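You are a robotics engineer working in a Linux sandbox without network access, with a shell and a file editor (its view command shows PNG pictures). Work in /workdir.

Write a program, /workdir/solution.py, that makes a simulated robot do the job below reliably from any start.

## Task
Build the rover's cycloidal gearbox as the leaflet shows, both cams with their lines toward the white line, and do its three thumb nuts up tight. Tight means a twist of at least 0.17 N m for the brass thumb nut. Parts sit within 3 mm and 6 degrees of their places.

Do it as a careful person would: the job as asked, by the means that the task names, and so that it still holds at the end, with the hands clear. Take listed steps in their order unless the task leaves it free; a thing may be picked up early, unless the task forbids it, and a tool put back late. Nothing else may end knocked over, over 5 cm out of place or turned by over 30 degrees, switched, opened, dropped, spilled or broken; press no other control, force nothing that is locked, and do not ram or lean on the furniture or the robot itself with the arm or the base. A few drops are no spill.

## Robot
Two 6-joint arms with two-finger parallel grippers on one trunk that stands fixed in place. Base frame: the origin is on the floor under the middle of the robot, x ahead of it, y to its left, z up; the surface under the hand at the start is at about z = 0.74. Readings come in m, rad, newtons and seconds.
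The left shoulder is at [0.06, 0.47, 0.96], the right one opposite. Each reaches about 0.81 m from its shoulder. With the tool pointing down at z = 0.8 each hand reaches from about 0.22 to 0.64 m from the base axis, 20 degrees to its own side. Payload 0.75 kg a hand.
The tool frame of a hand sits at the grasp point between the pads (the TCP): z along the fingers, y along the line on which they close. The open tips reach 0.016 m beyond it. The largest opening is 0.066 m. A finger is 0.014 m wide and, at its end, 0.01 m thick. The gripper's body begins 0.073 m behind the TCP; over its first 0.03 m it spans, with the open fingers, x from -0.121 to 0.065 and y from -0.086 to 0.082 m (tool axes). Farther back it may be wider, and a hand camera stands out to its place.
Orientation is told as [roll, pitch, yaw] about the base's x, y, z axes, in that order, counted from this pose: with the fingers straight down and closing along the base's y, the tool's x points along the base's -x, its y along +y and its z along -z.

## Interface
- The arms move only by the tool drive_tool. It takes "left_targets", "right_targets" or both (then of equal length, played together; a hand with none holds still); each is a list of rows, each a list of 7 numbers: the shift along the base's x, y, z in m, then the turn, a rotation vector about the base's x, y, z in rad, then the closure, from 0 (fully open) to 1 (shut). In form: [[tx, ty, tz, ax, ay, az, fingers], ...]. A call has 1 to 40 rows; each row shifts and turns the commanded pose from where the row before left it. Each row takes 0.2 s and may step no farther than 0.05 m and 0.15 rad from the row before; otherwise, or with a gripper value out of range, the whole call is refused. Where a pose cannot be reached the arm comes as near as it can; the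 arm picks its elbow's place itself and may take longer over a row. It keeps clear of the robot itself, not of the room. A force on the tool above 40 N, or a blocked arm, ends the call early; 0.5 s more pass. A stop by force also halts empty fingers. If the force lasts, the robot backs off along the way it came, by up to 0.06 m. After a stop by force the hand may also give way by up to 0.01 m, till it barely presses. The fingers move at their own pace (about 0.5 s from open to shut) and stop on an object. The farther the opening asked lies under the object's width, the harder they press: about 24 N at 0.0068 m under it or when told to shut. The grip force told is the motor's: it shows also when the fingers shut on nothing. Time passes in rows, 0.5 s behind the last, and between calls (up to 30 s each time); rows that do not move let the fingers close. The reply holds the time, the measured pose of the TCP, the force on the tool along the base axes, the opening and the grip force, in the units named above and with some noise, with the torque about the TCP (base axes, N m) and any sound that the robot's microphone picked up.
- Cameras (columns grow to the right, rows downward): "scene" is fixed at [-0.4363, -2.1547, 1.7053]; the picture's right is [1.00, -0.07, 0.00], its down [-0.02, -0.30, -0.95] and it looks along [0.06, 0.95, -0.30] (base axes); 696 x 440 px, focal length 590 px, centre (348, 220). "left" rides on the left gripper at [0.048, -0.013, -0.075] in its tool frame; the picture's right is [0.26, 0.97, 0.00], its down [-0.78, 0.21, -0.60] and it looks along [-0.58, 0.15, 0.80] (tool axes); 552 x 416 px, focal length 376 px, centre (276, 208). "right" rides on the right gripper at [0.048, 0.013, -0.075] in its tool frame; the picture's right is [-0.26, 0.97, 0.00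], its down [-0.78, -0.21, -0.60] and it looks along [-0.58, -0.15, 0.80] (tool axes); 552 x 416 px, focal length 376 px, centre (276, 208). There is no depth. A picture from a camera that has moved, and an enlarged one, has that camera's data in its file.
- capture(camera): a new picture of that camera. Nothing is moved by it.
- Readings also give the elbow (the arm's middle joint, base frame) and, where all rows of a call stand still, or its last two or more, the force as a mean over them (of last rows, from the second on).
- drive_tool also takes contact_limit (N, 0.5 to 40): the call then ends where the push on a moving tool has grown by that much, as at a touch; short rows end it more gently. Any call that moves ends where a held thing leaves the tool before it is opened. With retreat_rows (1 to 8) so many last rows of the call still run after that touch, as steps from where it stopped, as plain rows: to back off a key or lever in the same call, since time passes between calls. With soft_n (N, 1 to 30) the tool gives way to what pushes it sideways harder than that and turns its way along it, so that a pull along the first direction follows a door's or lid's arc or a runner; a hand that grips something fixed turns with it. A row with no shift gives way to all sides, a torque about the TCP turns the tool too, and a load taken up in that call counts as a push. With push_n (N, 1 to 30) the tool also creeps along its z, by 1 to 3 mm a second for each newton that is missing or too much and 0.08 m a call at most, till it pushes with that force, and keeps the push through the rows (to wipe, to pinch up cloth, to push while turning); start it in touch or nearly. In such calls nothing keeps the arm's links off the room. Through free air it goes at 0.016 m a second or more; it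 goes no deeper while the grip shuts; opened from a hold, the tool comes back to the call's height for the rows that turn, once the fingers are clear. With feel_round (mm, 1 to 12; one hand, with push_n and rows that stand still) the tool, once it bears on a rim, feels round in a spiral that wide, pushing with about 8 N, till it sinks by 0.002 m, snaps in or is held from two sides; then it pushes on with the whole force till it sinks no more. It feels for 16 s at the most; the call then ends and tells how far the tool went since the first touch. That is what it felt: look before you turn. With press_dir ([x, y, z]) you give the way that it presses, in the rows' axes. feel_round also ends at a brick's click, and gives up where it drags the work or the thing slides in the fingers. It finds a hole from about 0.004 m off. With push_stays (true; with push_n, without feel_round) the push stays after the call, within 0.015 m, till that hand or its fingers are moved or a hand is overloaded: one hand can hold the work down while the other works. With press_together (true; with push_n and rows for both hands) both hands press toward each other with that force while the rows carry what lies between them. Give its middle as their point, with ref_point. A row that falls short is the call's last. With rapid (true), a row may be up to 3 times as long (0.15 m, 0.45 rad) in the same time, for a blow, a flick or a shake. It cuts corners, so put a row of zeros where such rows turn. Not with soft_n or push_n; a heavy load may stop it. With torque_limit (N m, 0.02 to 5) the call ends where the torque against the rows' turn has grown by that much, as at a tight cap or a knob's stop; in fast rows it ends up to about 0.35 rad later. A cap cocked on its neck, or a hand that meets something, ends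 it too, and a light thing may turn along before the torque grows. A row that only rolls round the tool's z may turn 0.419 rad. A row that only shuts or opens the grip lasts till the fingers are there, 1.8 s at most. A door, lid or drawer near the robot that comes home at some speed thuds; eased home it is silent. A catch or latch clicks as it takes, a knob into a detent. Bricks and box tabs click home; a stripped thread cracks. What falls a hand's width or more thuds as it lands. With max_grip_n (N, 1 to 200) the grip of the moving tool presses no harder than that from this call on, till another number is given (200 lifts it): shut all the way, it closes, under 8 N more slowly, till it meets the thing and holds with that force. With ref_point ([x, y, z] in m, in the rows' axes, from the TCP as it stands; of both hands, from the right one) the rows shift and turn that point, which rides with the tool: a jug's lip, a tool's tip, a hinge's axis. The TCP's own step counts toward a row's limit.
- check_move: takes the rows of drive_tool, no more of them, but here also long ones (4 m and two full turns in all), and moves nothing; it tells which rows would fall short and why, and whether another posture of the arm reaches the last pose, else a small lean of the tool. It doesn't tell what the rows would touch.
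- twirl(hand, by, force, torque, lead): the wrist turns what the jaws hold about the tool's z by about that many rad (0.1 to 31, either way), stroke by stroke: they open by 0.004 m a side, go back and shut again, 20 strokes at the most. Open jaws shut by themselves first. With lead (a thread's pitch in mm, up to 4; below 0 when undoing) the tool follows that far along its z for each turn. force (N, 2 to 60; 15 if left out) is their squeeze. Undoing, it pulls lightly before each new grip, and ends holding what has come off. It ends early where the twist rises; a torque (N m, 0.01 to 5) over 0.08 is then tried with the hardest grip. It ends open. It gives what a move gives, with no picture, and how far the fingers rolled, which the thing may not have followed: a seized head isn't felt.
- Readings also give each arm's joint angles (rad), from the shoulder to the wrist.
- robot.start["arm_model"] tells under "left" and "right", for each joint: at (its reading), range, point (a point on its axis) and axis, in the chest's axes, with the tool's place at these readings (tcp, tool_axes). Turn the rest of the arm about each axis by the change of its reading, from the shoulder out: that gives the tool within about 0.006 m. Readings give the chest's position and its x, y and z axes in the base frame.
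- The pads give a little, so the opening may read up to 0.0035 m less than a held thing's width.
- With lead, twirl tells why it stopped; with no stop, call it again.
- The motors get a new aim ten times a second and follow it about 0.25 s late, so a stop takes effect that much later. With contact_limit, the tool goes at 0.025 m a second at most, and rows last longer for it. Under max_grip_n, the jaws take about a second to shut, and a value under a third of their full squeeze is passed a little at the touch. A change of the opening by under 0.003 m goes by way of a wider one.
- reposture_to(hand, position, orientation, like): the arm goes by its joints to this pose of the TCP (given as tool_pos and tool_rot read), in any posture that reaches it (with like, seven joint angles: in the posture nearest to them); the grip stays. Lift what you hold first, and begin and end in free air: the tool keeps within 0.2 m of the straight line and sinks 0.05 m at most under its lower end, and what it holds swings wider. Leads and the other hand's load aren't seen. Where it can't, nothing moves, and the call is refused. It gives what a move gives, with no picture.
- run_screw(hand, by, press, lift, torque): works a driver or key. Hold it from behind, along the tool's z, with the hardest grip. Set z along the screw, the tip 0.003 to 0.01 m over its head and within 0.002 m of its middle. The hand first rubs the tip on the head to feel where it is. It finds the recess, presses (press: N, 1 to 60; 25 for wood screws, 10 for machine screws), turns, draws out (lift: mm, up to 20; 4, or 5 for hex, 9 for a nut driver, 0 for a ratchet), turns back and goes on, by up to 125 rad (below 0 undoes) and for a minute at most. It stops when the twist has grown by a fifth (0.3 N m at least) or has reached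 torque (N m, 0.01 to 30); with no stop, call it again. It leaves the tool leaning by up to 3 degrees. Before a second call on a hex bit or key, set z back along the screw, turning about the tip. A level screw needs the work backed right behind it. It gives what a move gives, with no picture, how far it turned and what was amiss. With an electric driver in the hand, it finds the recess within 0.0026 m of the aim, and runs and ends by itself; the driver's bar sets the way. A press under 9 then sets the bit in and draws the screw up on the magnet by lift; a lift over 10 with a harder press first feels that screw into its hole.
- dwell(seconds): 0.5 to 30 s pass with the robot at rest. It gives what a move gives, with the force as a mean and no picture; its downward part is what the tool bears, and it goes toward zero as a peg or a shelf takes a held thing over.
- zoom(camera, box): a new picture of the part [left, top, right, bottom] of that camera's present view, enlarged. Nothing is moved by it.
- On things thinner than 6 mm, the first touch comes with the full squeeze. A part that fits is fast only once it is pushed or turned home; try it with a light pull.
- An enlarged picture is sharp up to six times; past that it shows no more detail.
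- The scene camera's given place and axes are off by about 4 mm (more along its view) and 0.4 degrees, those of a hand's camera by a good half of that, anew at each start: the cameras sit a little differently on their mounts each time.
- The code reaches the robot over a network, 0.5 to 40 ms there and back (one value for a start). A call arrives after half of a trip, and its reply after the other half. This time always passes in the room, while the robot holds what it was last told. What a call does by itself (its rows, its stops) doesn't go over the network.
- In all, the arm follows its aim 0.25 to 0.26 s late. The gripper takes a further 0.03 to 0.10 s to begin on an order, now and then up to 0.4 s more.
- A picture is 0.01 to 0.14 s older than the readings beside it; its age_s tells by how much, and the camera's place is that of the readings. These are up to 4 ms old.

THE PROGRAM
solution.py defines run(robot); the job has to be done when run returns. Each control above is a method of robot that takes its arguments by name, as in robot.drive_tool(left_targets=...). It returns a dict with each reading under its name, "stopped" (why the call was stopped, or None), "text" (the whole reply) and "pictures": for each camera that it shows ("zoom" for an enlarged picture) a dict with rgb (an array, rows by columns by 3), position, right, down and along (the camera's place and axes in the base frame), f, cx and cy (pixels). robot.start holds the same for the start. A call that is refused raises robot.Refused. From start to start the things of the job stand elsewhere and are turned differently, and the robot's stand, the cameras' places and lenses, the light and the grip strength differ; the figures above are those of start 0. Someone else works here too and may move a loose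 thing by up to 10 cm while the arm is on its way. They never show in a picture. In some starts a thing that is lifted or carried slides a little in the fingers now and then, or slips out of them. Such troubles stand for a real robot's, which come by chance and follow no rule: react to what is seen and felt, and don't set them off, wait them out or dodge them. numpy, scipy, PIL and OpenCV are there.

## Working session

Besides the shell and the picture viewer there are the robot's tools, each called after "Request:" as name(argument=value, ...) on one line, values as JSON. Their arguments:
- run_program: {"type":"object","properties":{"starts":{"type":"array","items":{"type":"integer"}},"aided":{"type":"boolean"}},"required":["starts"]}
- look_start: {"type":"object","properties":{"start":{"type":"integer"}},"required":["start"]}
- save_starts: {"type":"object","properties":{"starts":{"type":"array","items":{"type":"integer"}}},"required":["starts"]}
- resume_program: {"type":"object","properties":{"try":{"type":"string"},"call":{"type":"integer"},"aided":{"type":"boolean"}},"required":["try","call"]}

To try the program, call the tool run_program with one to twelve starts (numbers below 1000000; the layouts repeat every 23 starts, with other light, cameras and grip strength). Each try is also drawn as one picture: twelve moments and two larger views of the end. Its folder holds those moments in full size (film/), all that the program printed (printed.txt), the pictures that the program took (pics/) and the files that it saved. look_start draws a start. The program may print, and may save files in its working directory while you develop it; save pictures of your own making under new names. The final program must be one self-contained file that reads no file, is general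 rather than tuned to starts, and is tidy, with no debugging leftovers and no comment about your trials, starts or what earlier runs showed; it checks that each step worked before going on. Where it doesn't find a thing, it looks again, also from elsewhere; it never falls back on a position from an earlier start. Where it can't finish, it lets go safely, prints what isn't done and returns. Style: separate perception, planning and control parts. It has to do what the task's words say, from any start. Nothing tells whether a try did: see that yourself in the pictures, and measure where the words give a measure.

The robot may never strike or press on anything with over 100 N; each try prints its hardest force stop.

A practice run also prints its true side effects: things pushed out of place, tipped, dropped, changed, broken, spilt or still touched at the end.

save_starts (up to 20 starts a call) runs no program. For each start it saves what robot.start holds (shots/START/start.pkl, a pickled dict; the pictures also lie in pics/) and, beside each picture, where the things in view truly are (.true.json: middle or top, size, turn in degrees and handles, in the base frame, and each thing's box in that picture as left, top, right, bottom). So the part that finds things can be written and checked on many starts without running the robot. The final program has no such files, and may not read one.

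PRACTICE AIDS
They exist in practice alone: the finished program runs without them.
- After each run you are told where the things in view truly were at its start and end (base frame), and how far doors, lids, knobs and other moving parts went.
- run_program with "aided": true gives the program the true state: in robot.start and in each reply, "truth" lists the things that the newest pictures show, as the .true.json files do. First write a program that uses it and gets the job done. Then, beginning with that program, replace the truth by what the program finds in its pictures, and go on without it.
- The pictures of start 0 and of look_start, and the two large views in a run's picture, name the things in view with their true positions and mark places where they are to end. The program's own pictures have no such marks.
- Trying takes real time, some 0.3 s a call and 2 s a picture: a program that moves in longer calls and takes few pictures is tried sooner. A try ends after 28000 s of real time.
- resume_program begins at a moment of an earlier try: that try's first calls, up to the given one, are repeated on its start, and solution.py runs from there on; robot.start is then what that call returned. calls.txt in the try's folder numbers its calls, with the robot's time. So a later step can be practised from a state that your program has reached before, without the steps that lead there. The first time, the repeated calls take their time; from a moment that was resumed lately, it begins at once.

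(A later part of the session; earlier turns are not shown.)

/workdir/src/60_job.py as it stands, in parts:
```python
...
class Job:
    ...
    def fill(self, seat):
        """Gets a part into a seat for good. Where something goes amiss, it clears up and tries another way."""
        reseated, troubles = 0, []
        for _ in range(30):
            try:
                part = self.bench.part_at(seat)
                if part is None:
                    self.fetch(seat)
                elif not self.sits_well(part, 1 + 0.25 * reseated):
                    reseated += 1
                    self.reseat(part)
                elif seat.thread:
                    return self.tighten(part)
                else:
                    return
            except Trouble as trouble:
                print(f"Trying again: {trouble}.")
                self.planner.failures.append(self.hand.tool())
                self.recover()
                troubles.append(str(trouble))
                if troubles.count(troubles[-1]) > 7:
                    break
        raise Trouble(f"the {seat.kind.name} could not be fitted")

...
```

Request:
run_program(starts=[6,11,29,34,27,46,52,57])

```text
start 6: the program ran to its end; ended at 2739 s after 1161 calls; force stops 0; side effects: gb hub on the floor; picture: runs/043_start6/film.png
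truly, at the start (base frame, m): ball bearing middle [0.382, 0.226, 0.744], turned 31.0 degrees; orange lobed disc middle [0.236, -0.019, 0.744], turned 8.0 degrees; red cam middle [0.235, -0.152, 0.744], turned -43.0 degrees; ball bearing middle [0.351, 0.173, 0.744], turned -103.0 degrees; blue lobed disc middle [0.479, -0.147, 0.744], turned -53.0 degrees; white roller middle [0.268, 0.318, 0.751], turned -163.0 degrees; white roller middle [0.397, 0.274, 0.751], turned 4.0 degrees; white roller middle [0.513, 0.293, 0.751], turned 148.0 degrees; white roller middle [0.387, 0.363, 0.751], turned -27.0 degrees; output hub middle [0.533, 0.044, 0.763], turned -148.0 degrees; green gearbox cover middle [0.395, -0.323, 0.744], turned -25.0 degrees; brass thumb nut middle [0.278, 0.052, 0.748], turned -142.0 degrees; brass thumb nut middle [0.332, 0.291, 0.748], turned -104.0 degrees; brass thumb nut middle [0.285, -0.091, 0.748], turned -63.0 degrees; gearbox leaflet middle [0.696, -0.005, 0.873], turned -94.0 degrees
truly, at the end (base frame, m): ball bearing middle [0.4, 0.002, 0.808], turned 1.0 degrees; orange lobed disc middle [0.4, -0.002, 0.8], turned 90.0 degrees; red cam middle [0.4, 0.002, 0.808], turned -90.0 degrees; blue lobed disc middle [0.4, 0.002, 0.808], turned 150.0 degrees; white roller middle [0.371, -0.024, 0.807], turned -152.0 degrees; white roller middle [0.43, -0.023, 0.807], turned 124.0 degrees; white roller middle [0.363, 0.008, 0.807], turned 49.0 degrees; white roller middle [0.4, -0.038, 0.807], turned 30.0 degrees; white roller middle [0.437, 0.009, 0.807], turned 147.0 degrees; white roller middle [0.384, 0.034, 0.807], turned 55.0 degrees; white roller middle [0.416, 0.034, 0.807], turned -124.0 degrees; output hub middle [0.139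, -0.231, 0.02], turned -87.0 degrees; green gearbox cover middle [0.395, -0.323, 0.744], turned -25.0 degrees; brass thumb nut middle [0.278, 0.052, 0.748], turned -142.0 degrees; brass thumb nut middle [0.285, -0.091, 0.748], turned -63.0 degrees; gearbox leaflet middle [0.696, -0.005, 0.873], turned -94.0 degrees
99 18 parts [399.98   0.95]
598 a output hub is nowhere to be seen.
679 a output hub is nowhere to be seen.
773 a output hub is nowhere to be seen.
852 a output hub is nowhere to be seen.
923 a output hub is nowhere to be seen.
1161 Not done the output hub could not be fitted

start 11: the program ran to its end; ended at 1072 s after 501 calls; force stops 0; side effects: none; picture: runs/043_start11/film.png
truly, at the start (base frame, m): gold cam middle [0.472, 0.276, 0.744], turned 49.0 degrees; ball bearing middle [0.586, 0.187, 0.744], turned -10.0 degrees; orange lobed disc middle [0.354, 0.291, 0.744], turned 173.0 degrees; ball bearing middle [0.562, -0.077, 0.744], turned -115.0 degrees; blue lobed disc middle [0.347, -0.078, 0.744], turned -147.0 degrees; white roller middle [0.351, 0.186, 0.751], turned 133.0 degrees; white roller middle [0.323, 0.433, 0.751], turned 150.0 degrees; white roller middle [0.395, 0.36, 0.751], turned 19.0 degrees; white roller middle [0.361, 0.486, 0.751], turned 155.0 degrees; white roller middle [0.529, 0.317, 0.751], turned -12.0 degrees; white roller middle [0.45, 0.224, 0.751], turned -119.0 degrees; output hub middle [0.58, 0.115, 0.763], turned 127.0 degrees; green gearbox cover middle [0.431, -0.228, 0.744], turned -112.0 degrees; brass thumb nut middle [0.475, 0.322, 0.748], turned -23.0 degrees; brass thumb nut middle [0.489, -0.12, 0.748], turned 81.0 degrees
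truly, at the end (base frame, m): orange lobed disc middle [0.45, 0.048, 0.8], turned 90.0 degrees; red cam middle [0.45, 0.052, 0.808], turned -85.0 degrees; ball bearing middle [0.449, 0.052, 0.808], turned -119.0 degrees; blue lobed disc middle [0.45, 0.052, 0.808], turned -149.0 degrees; white roller middle [0.413, 0.058, 0.807], turned 162.0 degrees; white roller middle [0.434, 0.084, 0.807], turned -173.0 degrees; white roller middle [0.466, 0.034, 0.823], turned 157.0 degrees; white roller middle [0.487, 0.058, 0.807], turned -94.0 degrees; white roller middle [0.467, 0.084, 0.807], turned -60.0 degrees; output hub middle [0.58, 0.115, 0.763], turned 127.0 degrees; green gearbox cover middle [0.431, -0.228, 0.744], turned -112.0 degrees; gearbox leaflet middle [0.776, 0.12, 0.873], turned -104.0 degrees
103 18 parts [450.55  49.4 ]
501 Traceback  2391, in drop_on
    move=job.planner.next_move(seat)
  File "solution.py", line 2325, in g
    o=f(*a,**k);after(o,*a,**k);return o
  File "solution.py", line 1437, in next_move
    part = self.bench.loose(seat.kind)[0]
           ~~~~~~~~~~~~~~~~~~~~~~~~~~~^^^
IndexError: list index out of range

start 29: the program ran to its end; ended at 1024 s after 391 calls; force stops 1, the hardest at 43 N; side effects: none; picture: runs/043_start29/film.png
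truly, at the start (base frame, m): gold cam middle [0.487, 0.133, 0.744], turned 136.0 degrees; ball bearing middle [0.382, 0.226, 0.744], turned 31.0 degrees; orange lobed disc middle [0.236, -0.019, 0.744], turned 8.0 degrees; red cam middle [0.235, -0.152, 0.744], turned -43.0 degrees; ball bearing middle [0.351, 0.173, 0.744], turned -103.0 degrees; blue lobed disc middle [0.479, -0.147, 0.744], turned -53.0 degrees; white roller middle [0.397, 0.274, 0.751], turned 4.0 degrees; white roller middle [0.513, 0.293, 0.751], turned 148.0 degrees; white roller middle [0.387, 0.363, 0.751], turned -27.0 degrees; output hub middle [0.533, 0.044, 0.763], turned -148.0 degrees; green gearbox cover middle [0.395, -0.323, 0.744], turned -25.0 degrees; brass thumb nut middle [0.278, 0.052, 0.748], turned -142.0 degrees; brass thumb nut middle [0.332, 0.291, 0.748], turned -104.0 degrees; brass thumb nut middle [0.285, -0.091, 0.748], turned -63.0 degrees; gearbox leaflet middle [0.696, -0.005, 0.873], turned -94.0 degrees
truly, at the end (base frame, m): blue lobed disc middle [0.479, -0.147, 0.744], turned -53.0 degrees; output hub middle [0.533, 0.044, 0.763], turned -148.0 degrees; green gearbox cover middle [0.395, -0.323, 0.744], turned -25.0 degrees; gearbox leaflet middle [0.696, -0.005, 0.873], turned -94.0 degrees
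99 18 parts [399.84   0.92]
196 the left arm: stopped in row 5 (left hand): the force on the tool passed its limit at
288 the grip on the gold cam is not as wide as the part.
303 the grip on the gold cam is not as wide as the part.
313 the grip on the gold cam is not as wide as the part.
337 the grip on the gold cam is not as wide as the part.
391 Not done the gold cam could not be fitted

start 34: the program ran to its end; ended at 3726 s after 1599 calls; force stops 0; side effects: none; picture: runs/043_start34/film.png
truly, at the start (base frame, m): gold cam middle [0.472, 0.276, 0.744], turned 49.0 degrees; orange lobed disc middle [0.354, 0.291, 0.744], turned 173.0 degrees; red cam middle [0.533, -0.199, 0.744], turned 100.0 degrees; ball bearing middle [0.562, -0.077, 0.744], turned -115.0 degrees; blue lobed disc middle [0.347, -0.078, 0.744], turned -147.0 degrees; white roller middle [0.323, 0.433, 0.751], turned 150.0 degrees; white roller middle [0.395, 0.36, 0.751], turned 19.0 degrees; white roller middle [0.361, 0.486, 0.751], turned 155.0 degrees; white roller middle [0.529, 0.317, 0.751], turned -12.0 degrees; white roller middle [0.45, 0.224, 0.751], turned -119.0 degrees; output hub middle [0.58, 0.115, 0.763], turned 127.0 degrees; green gearbox cover middle [0.431, -0.228, 0.744], turned -112.0 degrees; brass thumb nut middle [0.475, 0.322, 0.748], turned -23.0 degrees; brass thumb nut middle [0.489, -0.12, 0.748], turned 81.0 degrees
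truly, at the end (base frame, m): orange lobed disc middle [0.449, 0.048, 0.8], turned 91.0 degrees; red cam middle [0.45, 0.052, 0.808], turned -82.0 degrees; ball bearing middle [0.45, 0.052, 0.808], turned -91.0 degrees; blue lobed disc middle [0.45, 0.052, 0.808], turned -151.0 degrees; white roller middle [0.487, 0.059, 0.807], turned -163.0 degrees; white roller middle [0.466, 0.084, 0.807], turned 44.0 degrees; white roller middle [0.413, 0.059, 0.807], turned 37.0 degrees; white roller middle [0.464, 0.038, 0.823], turned -134.0 degrees; white roller middle [0.448, 0.038, 0.82], turned -177.0 degrees; white roller middle [0.503, 0.074, 0.807], turned -44.0 degrees; white roller middle [0.45, 0.012, 0.807], turned -176.0 degrees; output hub middle [0.58, 0.115, 0.763], turned 127.0 degrees; green gearbox cover middle [0.431, -0.228, 0.744], turned -112.0 degrees; brass thumb nut middle [0.489, -0.12, 0.748], turned 81.0 degrees; gearbox leaflet middle [0.782, 0.117, 0.873], turned -105.0 degrees; solder reel middle [0.21, -0.755, 0.755], turned -110.0 degrees
200 18 parts [450.6   48.96]
759 a roller is nowhere to be seen.
827 a roller is nowhere to be seen.
901 a roller is nowhere to be seen.
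978 a roller is nowhere to be seen.
1057 a roller is nowhere to be seen.
1599 Not done the roller could not be fitted

start 27: the program ran to its end; ended at 1826 s after 734 calls; force stops 0; side effects: none; picture: runs/043_start27/film.png
truly, at the start (base frame, m): gold cam middle [0.514, -0.139, 0.744], turned 120.0 degrees; ball bearing middle [0.517, 0.305, 0.744], turned 77.0 degrees; orange lobed disc middle [0.608, 0.346, 0.744], turned -136.0 degrees; red cam middle [0.576, -0.065, 0.744], turned 103.0 degrees; ball bearing middle [0.326, -0.233, 0.744], turned -58.0 degrees; blue lobed disc middle [0.59, -0.155, 0.744], turned -34.0 degrees; white roller middle [0.386, 0.344, 0.751], turned 66.0 degrees; white roller middle [0.367, 0.144, 0.751], turned 104.0 degrees; white roller middle [0.405, 0.146, 0.751], turned -99.0 degrees; white roller middle [0.392, 0.187, 0.751], turned -65.0 degrees; white roller middle [0.65, 0.107, 0.751], turned -21.0 degrees; white roller middle [0.502, 0.175, 0.751], turned 115.0 degrees; white roller middle [0.312, 0.378, 0.751], turned -18.0 degrees; output hub middle [0.412, 0.452, 0.763], turned 39.0 degrees; green gearbox cover middle [0.488, -0.375, 0.744], turned -36.0 degrees; brass thumb nut middle [0.626, 0.246, 0.748], turned 41.0 degrees
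truly, at the end (base frame, m): output hub middle [0.412, 0.452, 0.763], turned 39.0 degrees; green gearbox cover middle [0.488, -0.375, 0.744], turned -36.0 degrees; gearbox leaflet middle [0.814, -0.059, 0.873], turned -94.0 degrees; orange filament reel middle [0.82, 0.46, 0.771], turned -110.0 degrees
99 18 parts [445.12   0.53]
272 the ball bearing has swung in the fingers.
540 the roller is no longer where it was seen.
675 the fallen90_roller is no longer where it was seen.
702 the left arm cannot reach along a line.
715 the grip on the fallen90_roller is not as wide as the part.
734 Not done the roller could not be fitted

start 46: the program ran to its end; ended at 707 s after 314 calls; force stops 0; side effects: none; picture: runs/043_start46/film.png
truly, at the start (base frame, m): ball bearing middle [0.329, -0.073, 0.744], turned 72.0 degrees; orange lobed disc middle [0.399, 0.292, 0.744], turned 38.0 degrees; red cam middle [0.395, -0.195, 0.744], turned -34.0 degrees; ball bearing middle [0.513, -0.304, 0.744], turned -61.0 degrees; blue lobed disc middle [0.49, -0.219, 0.744], turned 167.0 degrees; white roller middle [0.478, 0.301, 0.751], turned 126.0 degrees; white roller middle [0.567, 0.367, 0.751], turned 75.0 degrees; white roller middle [0.519, 0.246, 0.751], turned -129.0 degrees; white roller middle [0.321, 0.126, 0.751], turned 136.0 degrees; white roller middle [0.648, 0.239, 0.751], turned 3.0 degrees; white roller middle [0.373, 0.076, 0.751], turned -170.0 degrees; output hub middle [0.431, 0.158, 0.763], turned -77.0 degrees; green gearbox cover middle [0.402, -0.416, 0.744], turned 160.0 degrees; brass thumb nut middle [0.607, 0.016, 0.748], turned -168.0 degrees; brass thumb nut middle [0.362, 0.18, 0.748], turned 2.0 degrees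; brass thumb nut middle [0.325, -0.122, 0.748], turned -126.0 degrees
truly, at the end (base frame, m): gold cam middle [0.45, -0.053, 0.8], turned -91.0 degrees; ball bearing middle [0.45, -0.053, 0.8], turned 47.0 degrees; orange lobed disc middle [0.449, -0.053, 0.8], turned -90.0 degrees; red cam middle [0.45, -0.048, 0.808], turned -89.0 degrees; ball bearing middle [0.43, -0.131, 0.75], turned 3.0 degrees; blue lobed disc middle [0.49, -0.219, 0.744], turned 167.0 degrees; output hub middle [0.431, 0.158, 0.763], turned -77.0 degrees; green gearbox cover middle [0.402, -0.416, 0.744], turned 160.0 degrees; brass thumb nut middle [0.607, 0.016, 0.748], turned -168.0 degrees; brass thumb nut middle [0.325, -0.122, 0.748], turned -126.0 degrees; gearbox leaflet middle [0.768, -0.06, 0.873], turned -81.0 degrees
99 18 parts [450.63 -45.11]
314 Traceback  2391, in drop_on
    move=job.planner.next_move(seat)
  File "solution.py", line 2325, in g
    o=f(*a,**k);after(o,*a,**k);return o
  File "solution.py", line 1437, in next_move
    part = self.bench.loose(seat.kind)[0]
           ~~~~~~~~~~~~~~~~~~~~~~~~~~~^^^
IndexError: list index out of range

start 52: the program ran to its end; ended at 1898 s after 867 calls; force stops 0; side effects: gb disc0 is still touched; picture: runs/043_start52/film.png
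truly, at the start (base frame, m): gold cam middle [0.487, 0.133, 0.744], turned 136.0 degrees; ball bearing middle [0.382, 0.226, 0.744], turned 31.0 degrees; orange lobed disc middle [0.236, -0.019, 0.744], turned 8.0 degrees; red cam middle [0.235, -0.152, 0.744], turned -43.0 degrees; ball bearing middle [0.351, 0.173, 0.744], turned -103.0 degrees; blue lobed disc middle [0.479, -0.147, 0.744], turned -53.0 degrees; white roller middle [0.387, 0.363, 0.751], turned -27.0 degrees; output hub middle [0.533, 0.044, 0.763], turned -148.0 degrees; green gearbox cover middle [0.395, -0.323, 0.744], turned -25.0 degrees; brass thumb nut middle [0.278, 0.052, 0.748], turned -142.0 degrees; brass thumb nut middle [0.285, -0.091, 0.748], turned -63.0 degrees; gearbox leaflet middle [0.696, -0.005, 0.873], turned -94.0 degrees
truly, at the end (base frame, m): gold cam middle [0.4, -0.002, 0.8], turned -90.0 degrees; ball bearing middle [0.4, -0.002, 0.8], turned 11.0 degrees; orange lobed disc middle [0.109, -0.045, 0.144], turned 148.0 degrees; red cam middle [0.235, -0.152, 0.744], turned -43.0 degrees; ball bearing middle [0.351, 0.173, 0.744], turned -103.0 degrees; blue lobed disc middle [0.479, -0.147, 0.744], turned -53.0 degrees; white roller middle [0.268, 0.318, 0.751], turned -163.0 degrees; white roller middle [0.397, 0.274, 0.751], turned 4.0 degrees; white roller middle [0.429, 0.163, 0.751], turned 78.0 degrees; white roller middle [0.513, 0.293, 0.751], turned 148.0 degrees; green gearbox cover middle [0.395, -0.323, 0.744], turned -25.0 degrees; brass thumb nut middle [0.278, 0.052, 0.748], turned -142.0 degrees; brass thumb nut middle [0.332, 0.291, 0.748], turned -104.0 degrees; brass thumb nut middle [0.285, -0.091, 0.748], turned -63.0 degrees; gearbox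 leaflet middle [0.696, -0.005, 0.873], turned -94.0 degrees
99 18 parts [400.22   0.88]
384 a orange disc is nowhere to be seen.
457 a orange disc is nowhere to be seen.
529 a orange disc is nowhere to be seen.
593 a orange disc is nowhere to be seen.
656 a orange disc is nowhere to be seen.
867 Not done the orange disc could not be fitted

start 57: the program ran to its end; ended at 1590 s after 768 calls; force stops 0; side effects: none; picture: runs/043_start57/film.png
truly, at the start (base frame, m): gold cam middle [0.472, 0.276, 0.744], turned 49.0 degrees; ball bearing middle [0.586, 0.187, 0.744], turned -10.0 degrees; red cam middle [0.533, -0.199, 0.744], turned 100.0 degrees; ball bearing middle [0.562, -0.077, 0.744], turned -115.0 degrees; blue lobed disc middle [0.347, -0.078, 0.744], turned -147.0 degrees; white roller middle [0.351, 0.186, 0.751], turned 133.0 degrees; white roller middle [0.315, 0.106, 0.751], turned -157.0 degrees; white roller middle [0.529, 0.317, 0.751], turned -12.0 degrees; output hub middle [0.58, 0.115, 0.763], turned 127.0 degrees; green gearbox cover middle [0.431, -0.228, 0.744], turned -112.0 degrees; brass thumb nut middle [0.297, 0.027, 0.748], turned 154.0 degrees; brass thumb nut middle [0.475, 0.322, 0.748], turned -23.0 degrees; brass thumb nut middle [0.489, -0.12, 0.748], turned 81.0 degrees
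truly, at the end (base frame, m): orange lobed disc middle [0.449, 0.048, 0.8], turned 91.0 degrees; blue lobed disc middle [0.45, 0.051, 0.808], turned -150.0 degrees; white roller middle [0.413, 0.058, 0.807], turned 179.0 degrees; white roller middle [0.434, 0.084, 0.807], turned -89.0 degrees; white roller middle [0.487, 0.059, 0.807], turned -153.0 degrees; white roller middle [0.467, 0.084, 0.807], turned -60.0 degrees; output hub middle [0.449, 0.05, 0.821], turned 150.0 degrees; green gearbox cover middle [0.455, 0.059, 0.822], turned 150.0 degrees; brass thumb nut middle [0.48, -0.002, 0.84], turned 118.0 degrees; brass thumb nut middle [0.39, 0.05, 0.84], turned 60.0 degrees
115 18 parts [450.19  49.42]
353 the roller is no longer where it was seen.
591 a roller is nowhere to be seen.
768 end 1590.1 cpu 293 MB 326
```

```bash
cd /workdir; for d in runs/043_start*; do echo "== $d"; grep "DROP\|PERCH\|PRINT\|LOOKFOR\|MOVE.*stage" $d/notes.txt | awk '/DROP/{p=4} p>0{print; p--}' | sed 's/  */ /g; s/Trying again: //; s/cost [0-9.]* w [0-9.]*//; s/t=[0-9]*//' | cut -c1-75 | paste -sd'|' | sed 's/|\([0-9]* DROP\)/\n\1/g' | cut -c1-290; done
```

```text
== runs/043_start11
264 DROP roller [46. 43.49]|270 PERCH none|340 LOOKFOR roller [497.41 93.45] roller [361.12 485.62] True
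403 DROP roller [ 21.03 -17.91]|410 PERCH none|484 LOOKFOR roller [466.98 34.57] roller [324.07 432.2 ] True|501 PRINT Traceback 2391, in drop_on
== runs/043_start27
109 DROP gold cam [ 10.81 -21.21]|116 PERCH gold cam 0.95 [ 13.16 -33.04 0.21] 2.24|116 MOVE gold cam right tilt 12  stage [458. -33.] 
175 DROP orange disc [11.72 1.61]|182 PERCH orange disc 0.97 [-0.34 -1.63 0.02] 0.22|182 MOVE orange disc right tilt 21  stage [445. -1.] |221 MOVE red cam right tilt 18  stage [565. -59.] 
307 DROP blue disc [ -5.08 -48.79]|313 PERCH none|323 LOOKFOR blue disc [441.88 -61.08] blue disc [ 343.2 -135.36] False
441 DROP roller [ 29.05 -36.42]|448 PERCH none|533 LOOKFOR roller [466.43 -27.55] roller [388.59 4.53] False|533 MOVE roller right tilt 0  stage [389. 5.] 
== runs/043_start29
109 DROP gold cam [-54.33 -27.84]|117 PERCH none|185 LOOKFOR gold cam [343.52 -24.28] gold cam [342.7 -16.11] False|185 MOVE gold cam left tilt 6  stage [343. -16.] 
== runs/043_start34
362 DROP roller [ 29.07 -24.98]|368 PERCH none|442 LOOKFOR roller [466.68 38.54] roller [324.09 432.11] True
488 DROP roller [54.96 25.81]|495 PERCH none|573 LOOKFOR roller [500.65 76.01] roller [467.13 83.39] True
599 DROP roller [ 31.16 -66.81]|606 PERCH none|680 LOOKFOR roller [449.62 19.49] roller [467.13 83.39] True|759 LOOKFOR roller [450.6 48.96] roller [467.13 83.39] True
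== runs/043_start46
129 DROP ball bearing [-17.17 -72.97]|136 PERCH none|199 LOOKFOR ball bearing [ 432.6 -119.31] roller [564.58 372.12] True|218 MOVE orange disc left tilt 0  stage [397. 296.] 
242 DROP orange disc [ 46.64 -21.71]|248 PERCH none|255 LOOKFOR orange disc [502.75 -60.89] orange disc [ 651.69 -133.46] False|255 MOVE orange disc right tilt 30  stage [ 652. -133.] 
== runs/043_start52
108 DROP gold cam [ 41.59 -15.14]|115 PERCH none|184 LOOKFOR gold cam [429.98 -0.79] gold cam [423.58 5.32] False|184 MOVE gold cam left tilt 9  stage [424. 5.] 
244 DROP orange disc [-69.98 -15.44]|250 PERCH none|319 LOOKFOR orange disc [336.32 -5.95] gold cam [400.13 -1.7 ] True|384 LOOKFOR orange disc [400.22 0.88] gold cam [400.13 -1.7 ] True
== runs/043_start57
282 DROP roller [ 1.94 29.47]|288 PERCH roller 0.88 [ 0.6 28.89 16.25] 0.47|288 MOVE roller left tilt 3  stage [451. 78.] |353 PRINT the roller is no longer where it was seen.
385 DROP roller [44.52 31.4 ]|392 PERCH none|470 LOOKFOR roller [493.11 83.43] roller [487.2 58.14] True|591 LOOKFOR roller [450.19 49.42] roller [487.2 58.14] True
694 DROP thumb nut [ 8. -4.13]|702 PERCH thumb nut 0.87 [-15.91 -19.81 29.64] 19.69|702 MOVE thumb nut right tilt 0  stage [434. 30.] |768 PRINT end 1590.10 cpu 293 MB 326
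== runs/043_start6
207 DROP blue disc [ 22.36 -15.58]|213 PERCH blue disc 0.94 [ 14.07 -24.03 20.05] 8.08|213 MOVE blue disc left tilt 6  stage [414. -23.] 
346 DROP roller [ 39.33 -59.74]|352 PERCH roller 0.91 [ 6.18 -14.66 16.03] 0.14|352 MOVE roller right tilt 6  stage [406. -14.] 
442 DROP output hub [ 2.73 57.34]|448 PERCH none|526 LOOKFOR output hub [399.05 62.66] roller [429.55 -22.27] True|598 LOOKFOR output hub [399.98 0.95] roller [429.55 -22.27] True
```

```bash
cd /workdir; ls; ls src; wc -l src/*; ls runs | tail -20
```

```text
dev
pics
runs
shots
solution.py
src
start0
00_head.py
10_geometry.py
20_shape.py
22_parts.py
24_kinds.py
30_fit.py
32_find.py
34_parts_find.py
36_calibration.py
40_linkage.py
42_room.py
44_plan.py
50_arm.py
52_hand.py
60_job.py
    28 src/00_head.py
    65 src/10_geometry.py
   127 src/20_shape.py
   186 src/22_parts.py
    66 src/24_kinds.py
   188 src/30_fit.py
    81 src/32_find.py
   229 src/34_parts_find.py
    54 src/36_calibration.py
   100 src/40_linkage.py
   103 src/42_room.py
   333 src/44_plan.py
   187 src/50_arm.py
   276 src/52_hand.py
   281 src/60_job.py
  2304 total
041_start24
041_start28
042_start23
042_start25
042_start26
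042_start30
042_start31
042_start32
042_start47
042_start50
042_start51
042_start56
043_start11
043_start27
043_start29
043_start34
043_start46
043_start52
043_start57
043_start6
```

```bash
cd /workdir; cat src/60_job.py
```

```text
# ======================================================================================
# Control: the job
# ======================================================================================

CALIBRATION_LOOKS = ((300, 0, 0.25, 0.9), (300, 0, 0.25, -0.9), (240, 0, 0.3, 0), (400, 0.3, 0.45, 0),
                     (230, 0.5, 0.4, 1.6), (230, -0.5, 0.4, -1.6), (220, 0, 0.65, 2.6), (220, 0, 0.65, -2.6), (200, 0, 0.2, 0))
YAW_TOLERANCE = {GOLD_CAM: 4 * DEG, RED_CAM: 4 * DEG, ORANGE_DISC: 1.8 * DEG, BLUE_DISC: 1.8 * DEG}


class Job:
    """Only one hand is out at a time; the other is parked. lost is the part that went missing last, where it was last known."""

    def __init__(self, robot):
        self.bench = Bench()
        self.hands = [Hand(robot, side, self.bench) for side in ("left", "right")]
        self.calibration, self.planner = Calibration(self.hands), Planner(self.hands, self.bench)
        self.hand, self.lost, self.searches = self.hands[0], None, 0

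    def use(self, hand):
        if hand is not self.hand:
            self.hand.park()
        self.hand = hand
        return hand

    def prepare(self):
        for hand in self.hands[::-1]:
            hand.reposture(hand.linkage.posture(hand.home))
            hand.parked = True
        sightings = []
        for hand in self.hands[::-1]:
            self.find_own_fingers(self.use(hand))
            self.search_housing(hand)
            self.calibrate(hand)
            sightings += self.survey(hand)
        self.take_stock(sightings)

    def find_own_fingers(self, hand):
        for opening in (20, MAX_OPENING):
            hand.set_opening(opening)
            fit = find_fingers(hand.look()[0], hand.opening, hand.mount)
            if fit.score > 0.7:
                self.calibration.add_fingers(hand, fit)

    def learn_from(self, hand, view, fit):
        if fit:
            self.calibration.add_housing(hand, view[1], fit)
            self.bench.housing = self.calibration.housing
        return bool(fit)

    def search_housing(self, hand):
        """Looks about in front of the robot until the hand's camera finds the housing."""
        for distance, number in itertools.product((330, 260), range(9)):
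            point = self.bench.housing[:3, 3] + np.r_[polar(42 * np.sqrt(number), -2.4 * number), 0]
            hand.go(best_view(hand, self.bench, point, distance))
            view = hand.look()
            if self.learn_from(hand, view, find_housing(view)):
                return
        raise Trouble(f"the {hand.side} camera does not find the housing")

    def calibrate(self, hand):
        """Looks at the housing from all round; where that fails often, once more."""
        pending = list(CALIBRATION_LOOKS)
        for _ in range(2):
            for look in list(pending):
                distance, heading, tilt, roll = look
                point = self.bench.housing[:3, 3]
                poses = [view_pose(hand, point, distance * farther, hand_turn(hand.linkage.bearing(point) + heading, tilt + more, roll))
                         for farther in (1, 1.2, 1.4) for more in np.arange(0, 0.5, 0.05)]
                pose = next((pose for pose in poses if pose[2, 3] > PLATE_Z + 30 and np.isfinite(hand.strain(pose))), None)
                if pose is not None:
                    hand.go(pose)
                    view = hand.look()
                    if self.learn_from(hand, view, track_housing(view, self.bench.housing, len(pending) > 6) or find_housing(view)):
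                        pending.remove(look)
            if len(pending) < 3:
                return
        if len(pending) > 5:
            raise Trouble(f"the {hand.side} camera shows the housing too seldom to steer by")

    def survey(self, hand):
        """Sightings of parts on the hand's half of the table."""
        side, sightings = np.sign(hand.linkage.shoulder[1]), []
        for row, y in enumerate((60, 230, 400)):
            for x in (-140, 0, 135)[::1 - 2 * (row % 2)]:
                point = np.r_[self.bench.housing[:2, 3] + (x, side * (y + 60 * (x == 0 and row == 0))), TABLE_Z]
                hand.go(best_view(hand, self.bench, point, 320, 1.0), MAX_OPENING)
                sightings += spot_parts(hand.look(), KINDS, self.bench.housing)
        return sightings

    def look_at(self, point, distance, shunned=()):
        """A view of a point through the hand that gets the better one."""
        hand = self.use(min(self.hands, key=lambda hand: length(hand.linkage.shoulder[:2] - point[:2]) - 40 * (hand is self.hand)))
        hand.go(best_view(hand, self.bench, point, distance, 2.0, shunned), MAX_OPENING)
        return hand.look()

    def take_stock(self, sightings):
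        """Lists the parts on the table, with a closer look at each doubtful one, and looks for those that are missing."""
        checked = []
        while True:
            self.bench.parts = merge_sightings(sightings, [])
            doubtful = [part.pose[:3, 3] for part in self.bench.parts
                        if part.score < 0.8 and all(length(part.pose[:3, 3] - point) > 25 for point in checked)]
            if not doubtful:
                break
            checked.append(doubtful[0])
            fresh = spot_parts(self.look_at(checked[-1], 220), KINDS, self.bench.housing)
            sightings = [part for part in sightings if length(part.pose[:3, 3] - checked[-1]) > 18]
            sightings += [part for part in fresh if part.score > (0.65 if length(part.pose[:3, 3] - checked[-1]) < 18 else 0.8)]
        for kind in filter(self.bench.lacks, KINDS):
            self.look_for(kind, self.bench.housing[:2, 3])

    def look_for(self, kind, first):
        """Looks round for the missing parts of a kind, at one place, all over the table, and on the gearbox."""
        self.searches += 1
        centre = self.bench.housing[:2, 3] + polar(25, 2.4 * self.searches)
        grid = [centre + (x, y) for x in (-140, 0, 135) for y in (-400, -260, -120, 0, 120, 260, 400) if x or y]
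        taken = []
        for xy in [first] * 2 + sorted(grid, key=lambda xy: length(xy - first)):
            view = self.look_at(np.r_[xy, TABLE_Z], 300, taken[-1:])
            taken.append(view[1])
            seen = spot_parts(view, [kind], self.bench.housing) + spot_fallen(view, kind, self.bench.housing)
            for part in merge_sightings(seen, self.bench.parts)[len(self.bench.parts):]:
                if self.hand.locate(part, self.look_at(part.pose[:3, 3], 190, [view[1]]), 14, 0.7):
                    self.bench.parts.append(part)
            if not self.bench.lacks(kind):
                return
        self.look_on_gearbox(kind)

    def look_on_gearbox(self, kind):
        views = []
        for _ in range(2):
            view = self.look_at(apply(self.bench.housing, UP * 15), 190, [camera for _, camera in views])
            views.append((view[0], self.bench.housing @ inverse(self.hand.sight_housing(view)) @ view[1]))
        part = spot_perched(views, kind, self.bench.bodies())
        if part:
            self.bench.parts.append(part)

    def lose(self, part, place):
        self.bench.parts.remove(part)
        self.lost = Part(part.kind.upright, place)

    def reach(self, move):
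        """Takes the move's hand over its part, which has to show from there or else from the side."""
        hand, part = self.use(move.arm), move.part
        if hand.approach(move):
            return hand
        view = self.look_at(part.pose[:3, 3], 200, [hand.tool() @ hand.mount])
        if not self.hand.locate(part, view, 14, 0.65):
            self.lose(part, part.pose)
            raise Trouble(f"the {part.kind.name} is no longer where it was seen")
        if move.grip.kind is part.kind:
            self.use(hand).approach(move)
        return hand

    def fetch(self, seat):
        """Makes one move toward filling a seat."""
        lost, self.lost = self.lost, None
        if lost:
            self.look_for(lost.kind, lost.pose[:2, 3])
        if not self.bench.loose(seat.kind):
            self.look_for(seat.kind, self.bench.housing[:2, 3])
        if not self.bench.loose(seat.kind):
            raise Trouble(f"a {seat.kind.name} is nowhere to be seen")
        move = self.planner.next_move(seat)
        hand, part = self.reach(move), move.part
        if not self.planner.still_good(move):
            return
        hand.take(move)
        if move.places:
            hand.set_down(self.planner.placing(hand, move.places))
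            part.staged = part.kind is move.grip.kind
            return
        release = inverse(self.bench.housing) @ self.planner.placing(hand, self.planner.release_places(seat))
        goal = pose_of(seat.pose[:3, 3], yaw=yaw_of(release))
        self.lodge(seat, hand.enter(seat, goal), release[2, 3] - goal[2, 3])

    def lodge(self, seat, target, height):
        """Lowers the part that has entered its seat toward a height above the target, turns it right and lets it go."""
        hand, part = self.hand, self.hand.part
        hand.sink(shifted(target, UP * height), 1.5 if part.kind.period == TURN else max(5.5 + seat.thread - height, 1.5))
        if part.kind in YAW_TOLERANCE:
            hand.align(seat.pose, YAW_TOLERANCE[part.kind] / 2)
        part.pose, part.seat = self.bench.housing @ seat.pose, seat
        hand.let_go()

    def sits_well(self, part, lenience):
        """Whether a part sits down on its seat, level and pointing the right way. In doubt it is looked at twice."""
        view = self.hand.look()
        for last in (False, True):
            misfit = self.hand.inspect(part, view)
            if misfit is not None and misfit[2] < part.seat.thread + 2 and length(misfit[3:5]) < 4 * DEG:
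                if abs(misfit[5]) < lenience * YAW_TOLERANCE.get(part.kind, TURN):
                    return True
            if not last:
                view = self.look_at(apply(self.bench.housing, part.seat.pose[:3, 3]), 170, [view[1]])
        if misfit is None:
            self.lose(part, part.pose)
            raise Trouble(f"the {part.kind.name} is not to be seen on its seat")
        return False

    def reseat(self, part):
        move = self.planner.any_grip(part)
        if not np.isfinite(move.cost):
            raise Trouble(f"the {part.kind.name} does not sit right, and there is no room to take hold of it")
        hand = self.use(move.arm)
        if not hand.approach(move):
            raise Trouble(f"the {part.kind.name} does not show on its seat")
        hand.take(move)
        hand.slide(shifted(hand.tool(), -2 * UP), 1, 4)
        self.lodge(part.seat, self.bench.housing @ part.seat.pose, 0)

    def tighten(self, nut):
        hand, first, span = self.planner.turning(nut)
        if not self.use(hand).screw_down(nut, first, span):
            print(f"Not done for sure: a thumb nut is down, but the fingers slip on it before a twist of {TIGHT} N m is felt.")

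    def fill(self, seat):
        """Gets a part into a seat for good. Where something goes amiss, it clears up and tries another way."""
        reseated, troubles = 0, []
        for _ in range(30):
            try:
                part = self.bench.part_at(seat)
                if part is None:
                    self.fetch(seat)
                elif not self.sits_well(part, 1 + 0.25 * reseated):
                    reseated += 1
                    self.reseat(part)
                elif seat.thread:
                    return self.tighten(part)
                else:
                    return
            except Trouble as trouble:
                print(f"Trying again: {trouble}.")
                self.planner.failures.append(self.hand.tool())
                self.recover()
                troubles.append(str(trouble))
                if troubles.count(troubles[-1]) > 7:
                    break
        raise Trouble(f"the {seat.kind.name} could not be fitted")

    def recover(self):
        """Brings the hand into free air, with nothing in it."""
        hand = self.hand
        for _ in range(4):
            try:
                if hand.part is not None:
                    hand.set_opening(0)
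                    if not hand.holds_on():
                        self.lose(hand.part, hand.tool())
                        hand.part = None
                hand.withdraw()
                if hand.part is not None:
                    hand.set_down(self.planner.placing(hand, self.planner.refuges(hand, hand.part)))
                return
            except Trouble as trouble:
                print(f"While clearing up: {trouble}.")
        raise Trouble(f"the {hand.side} hand does not get free")

    def stand_back(self):
        """Lets go of whatever is held, on the table if that can be done, and takes the hands clear."""
        try:
            self.recover()
        except Trouble:
            self.hand.part = None
            self.hand.set_opening(MAX_OPENING)
        self.hand.park()


def run(robot):
    job, pending = Job(robot), list(SEATS)
    try:
        job.prepare()
        while pending:
            job.fill(pending[0])
            pending.pop(0)
    except Trouble as trouble:
        print(f"Stopping: {trouble}. Not done: {', '.join(seat.kind.name for seat in pending)}.")
    try:
        job.stand_back()
    except Trouble as trouble:
        print(f"The hands are not clear: {trouble}.")
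```

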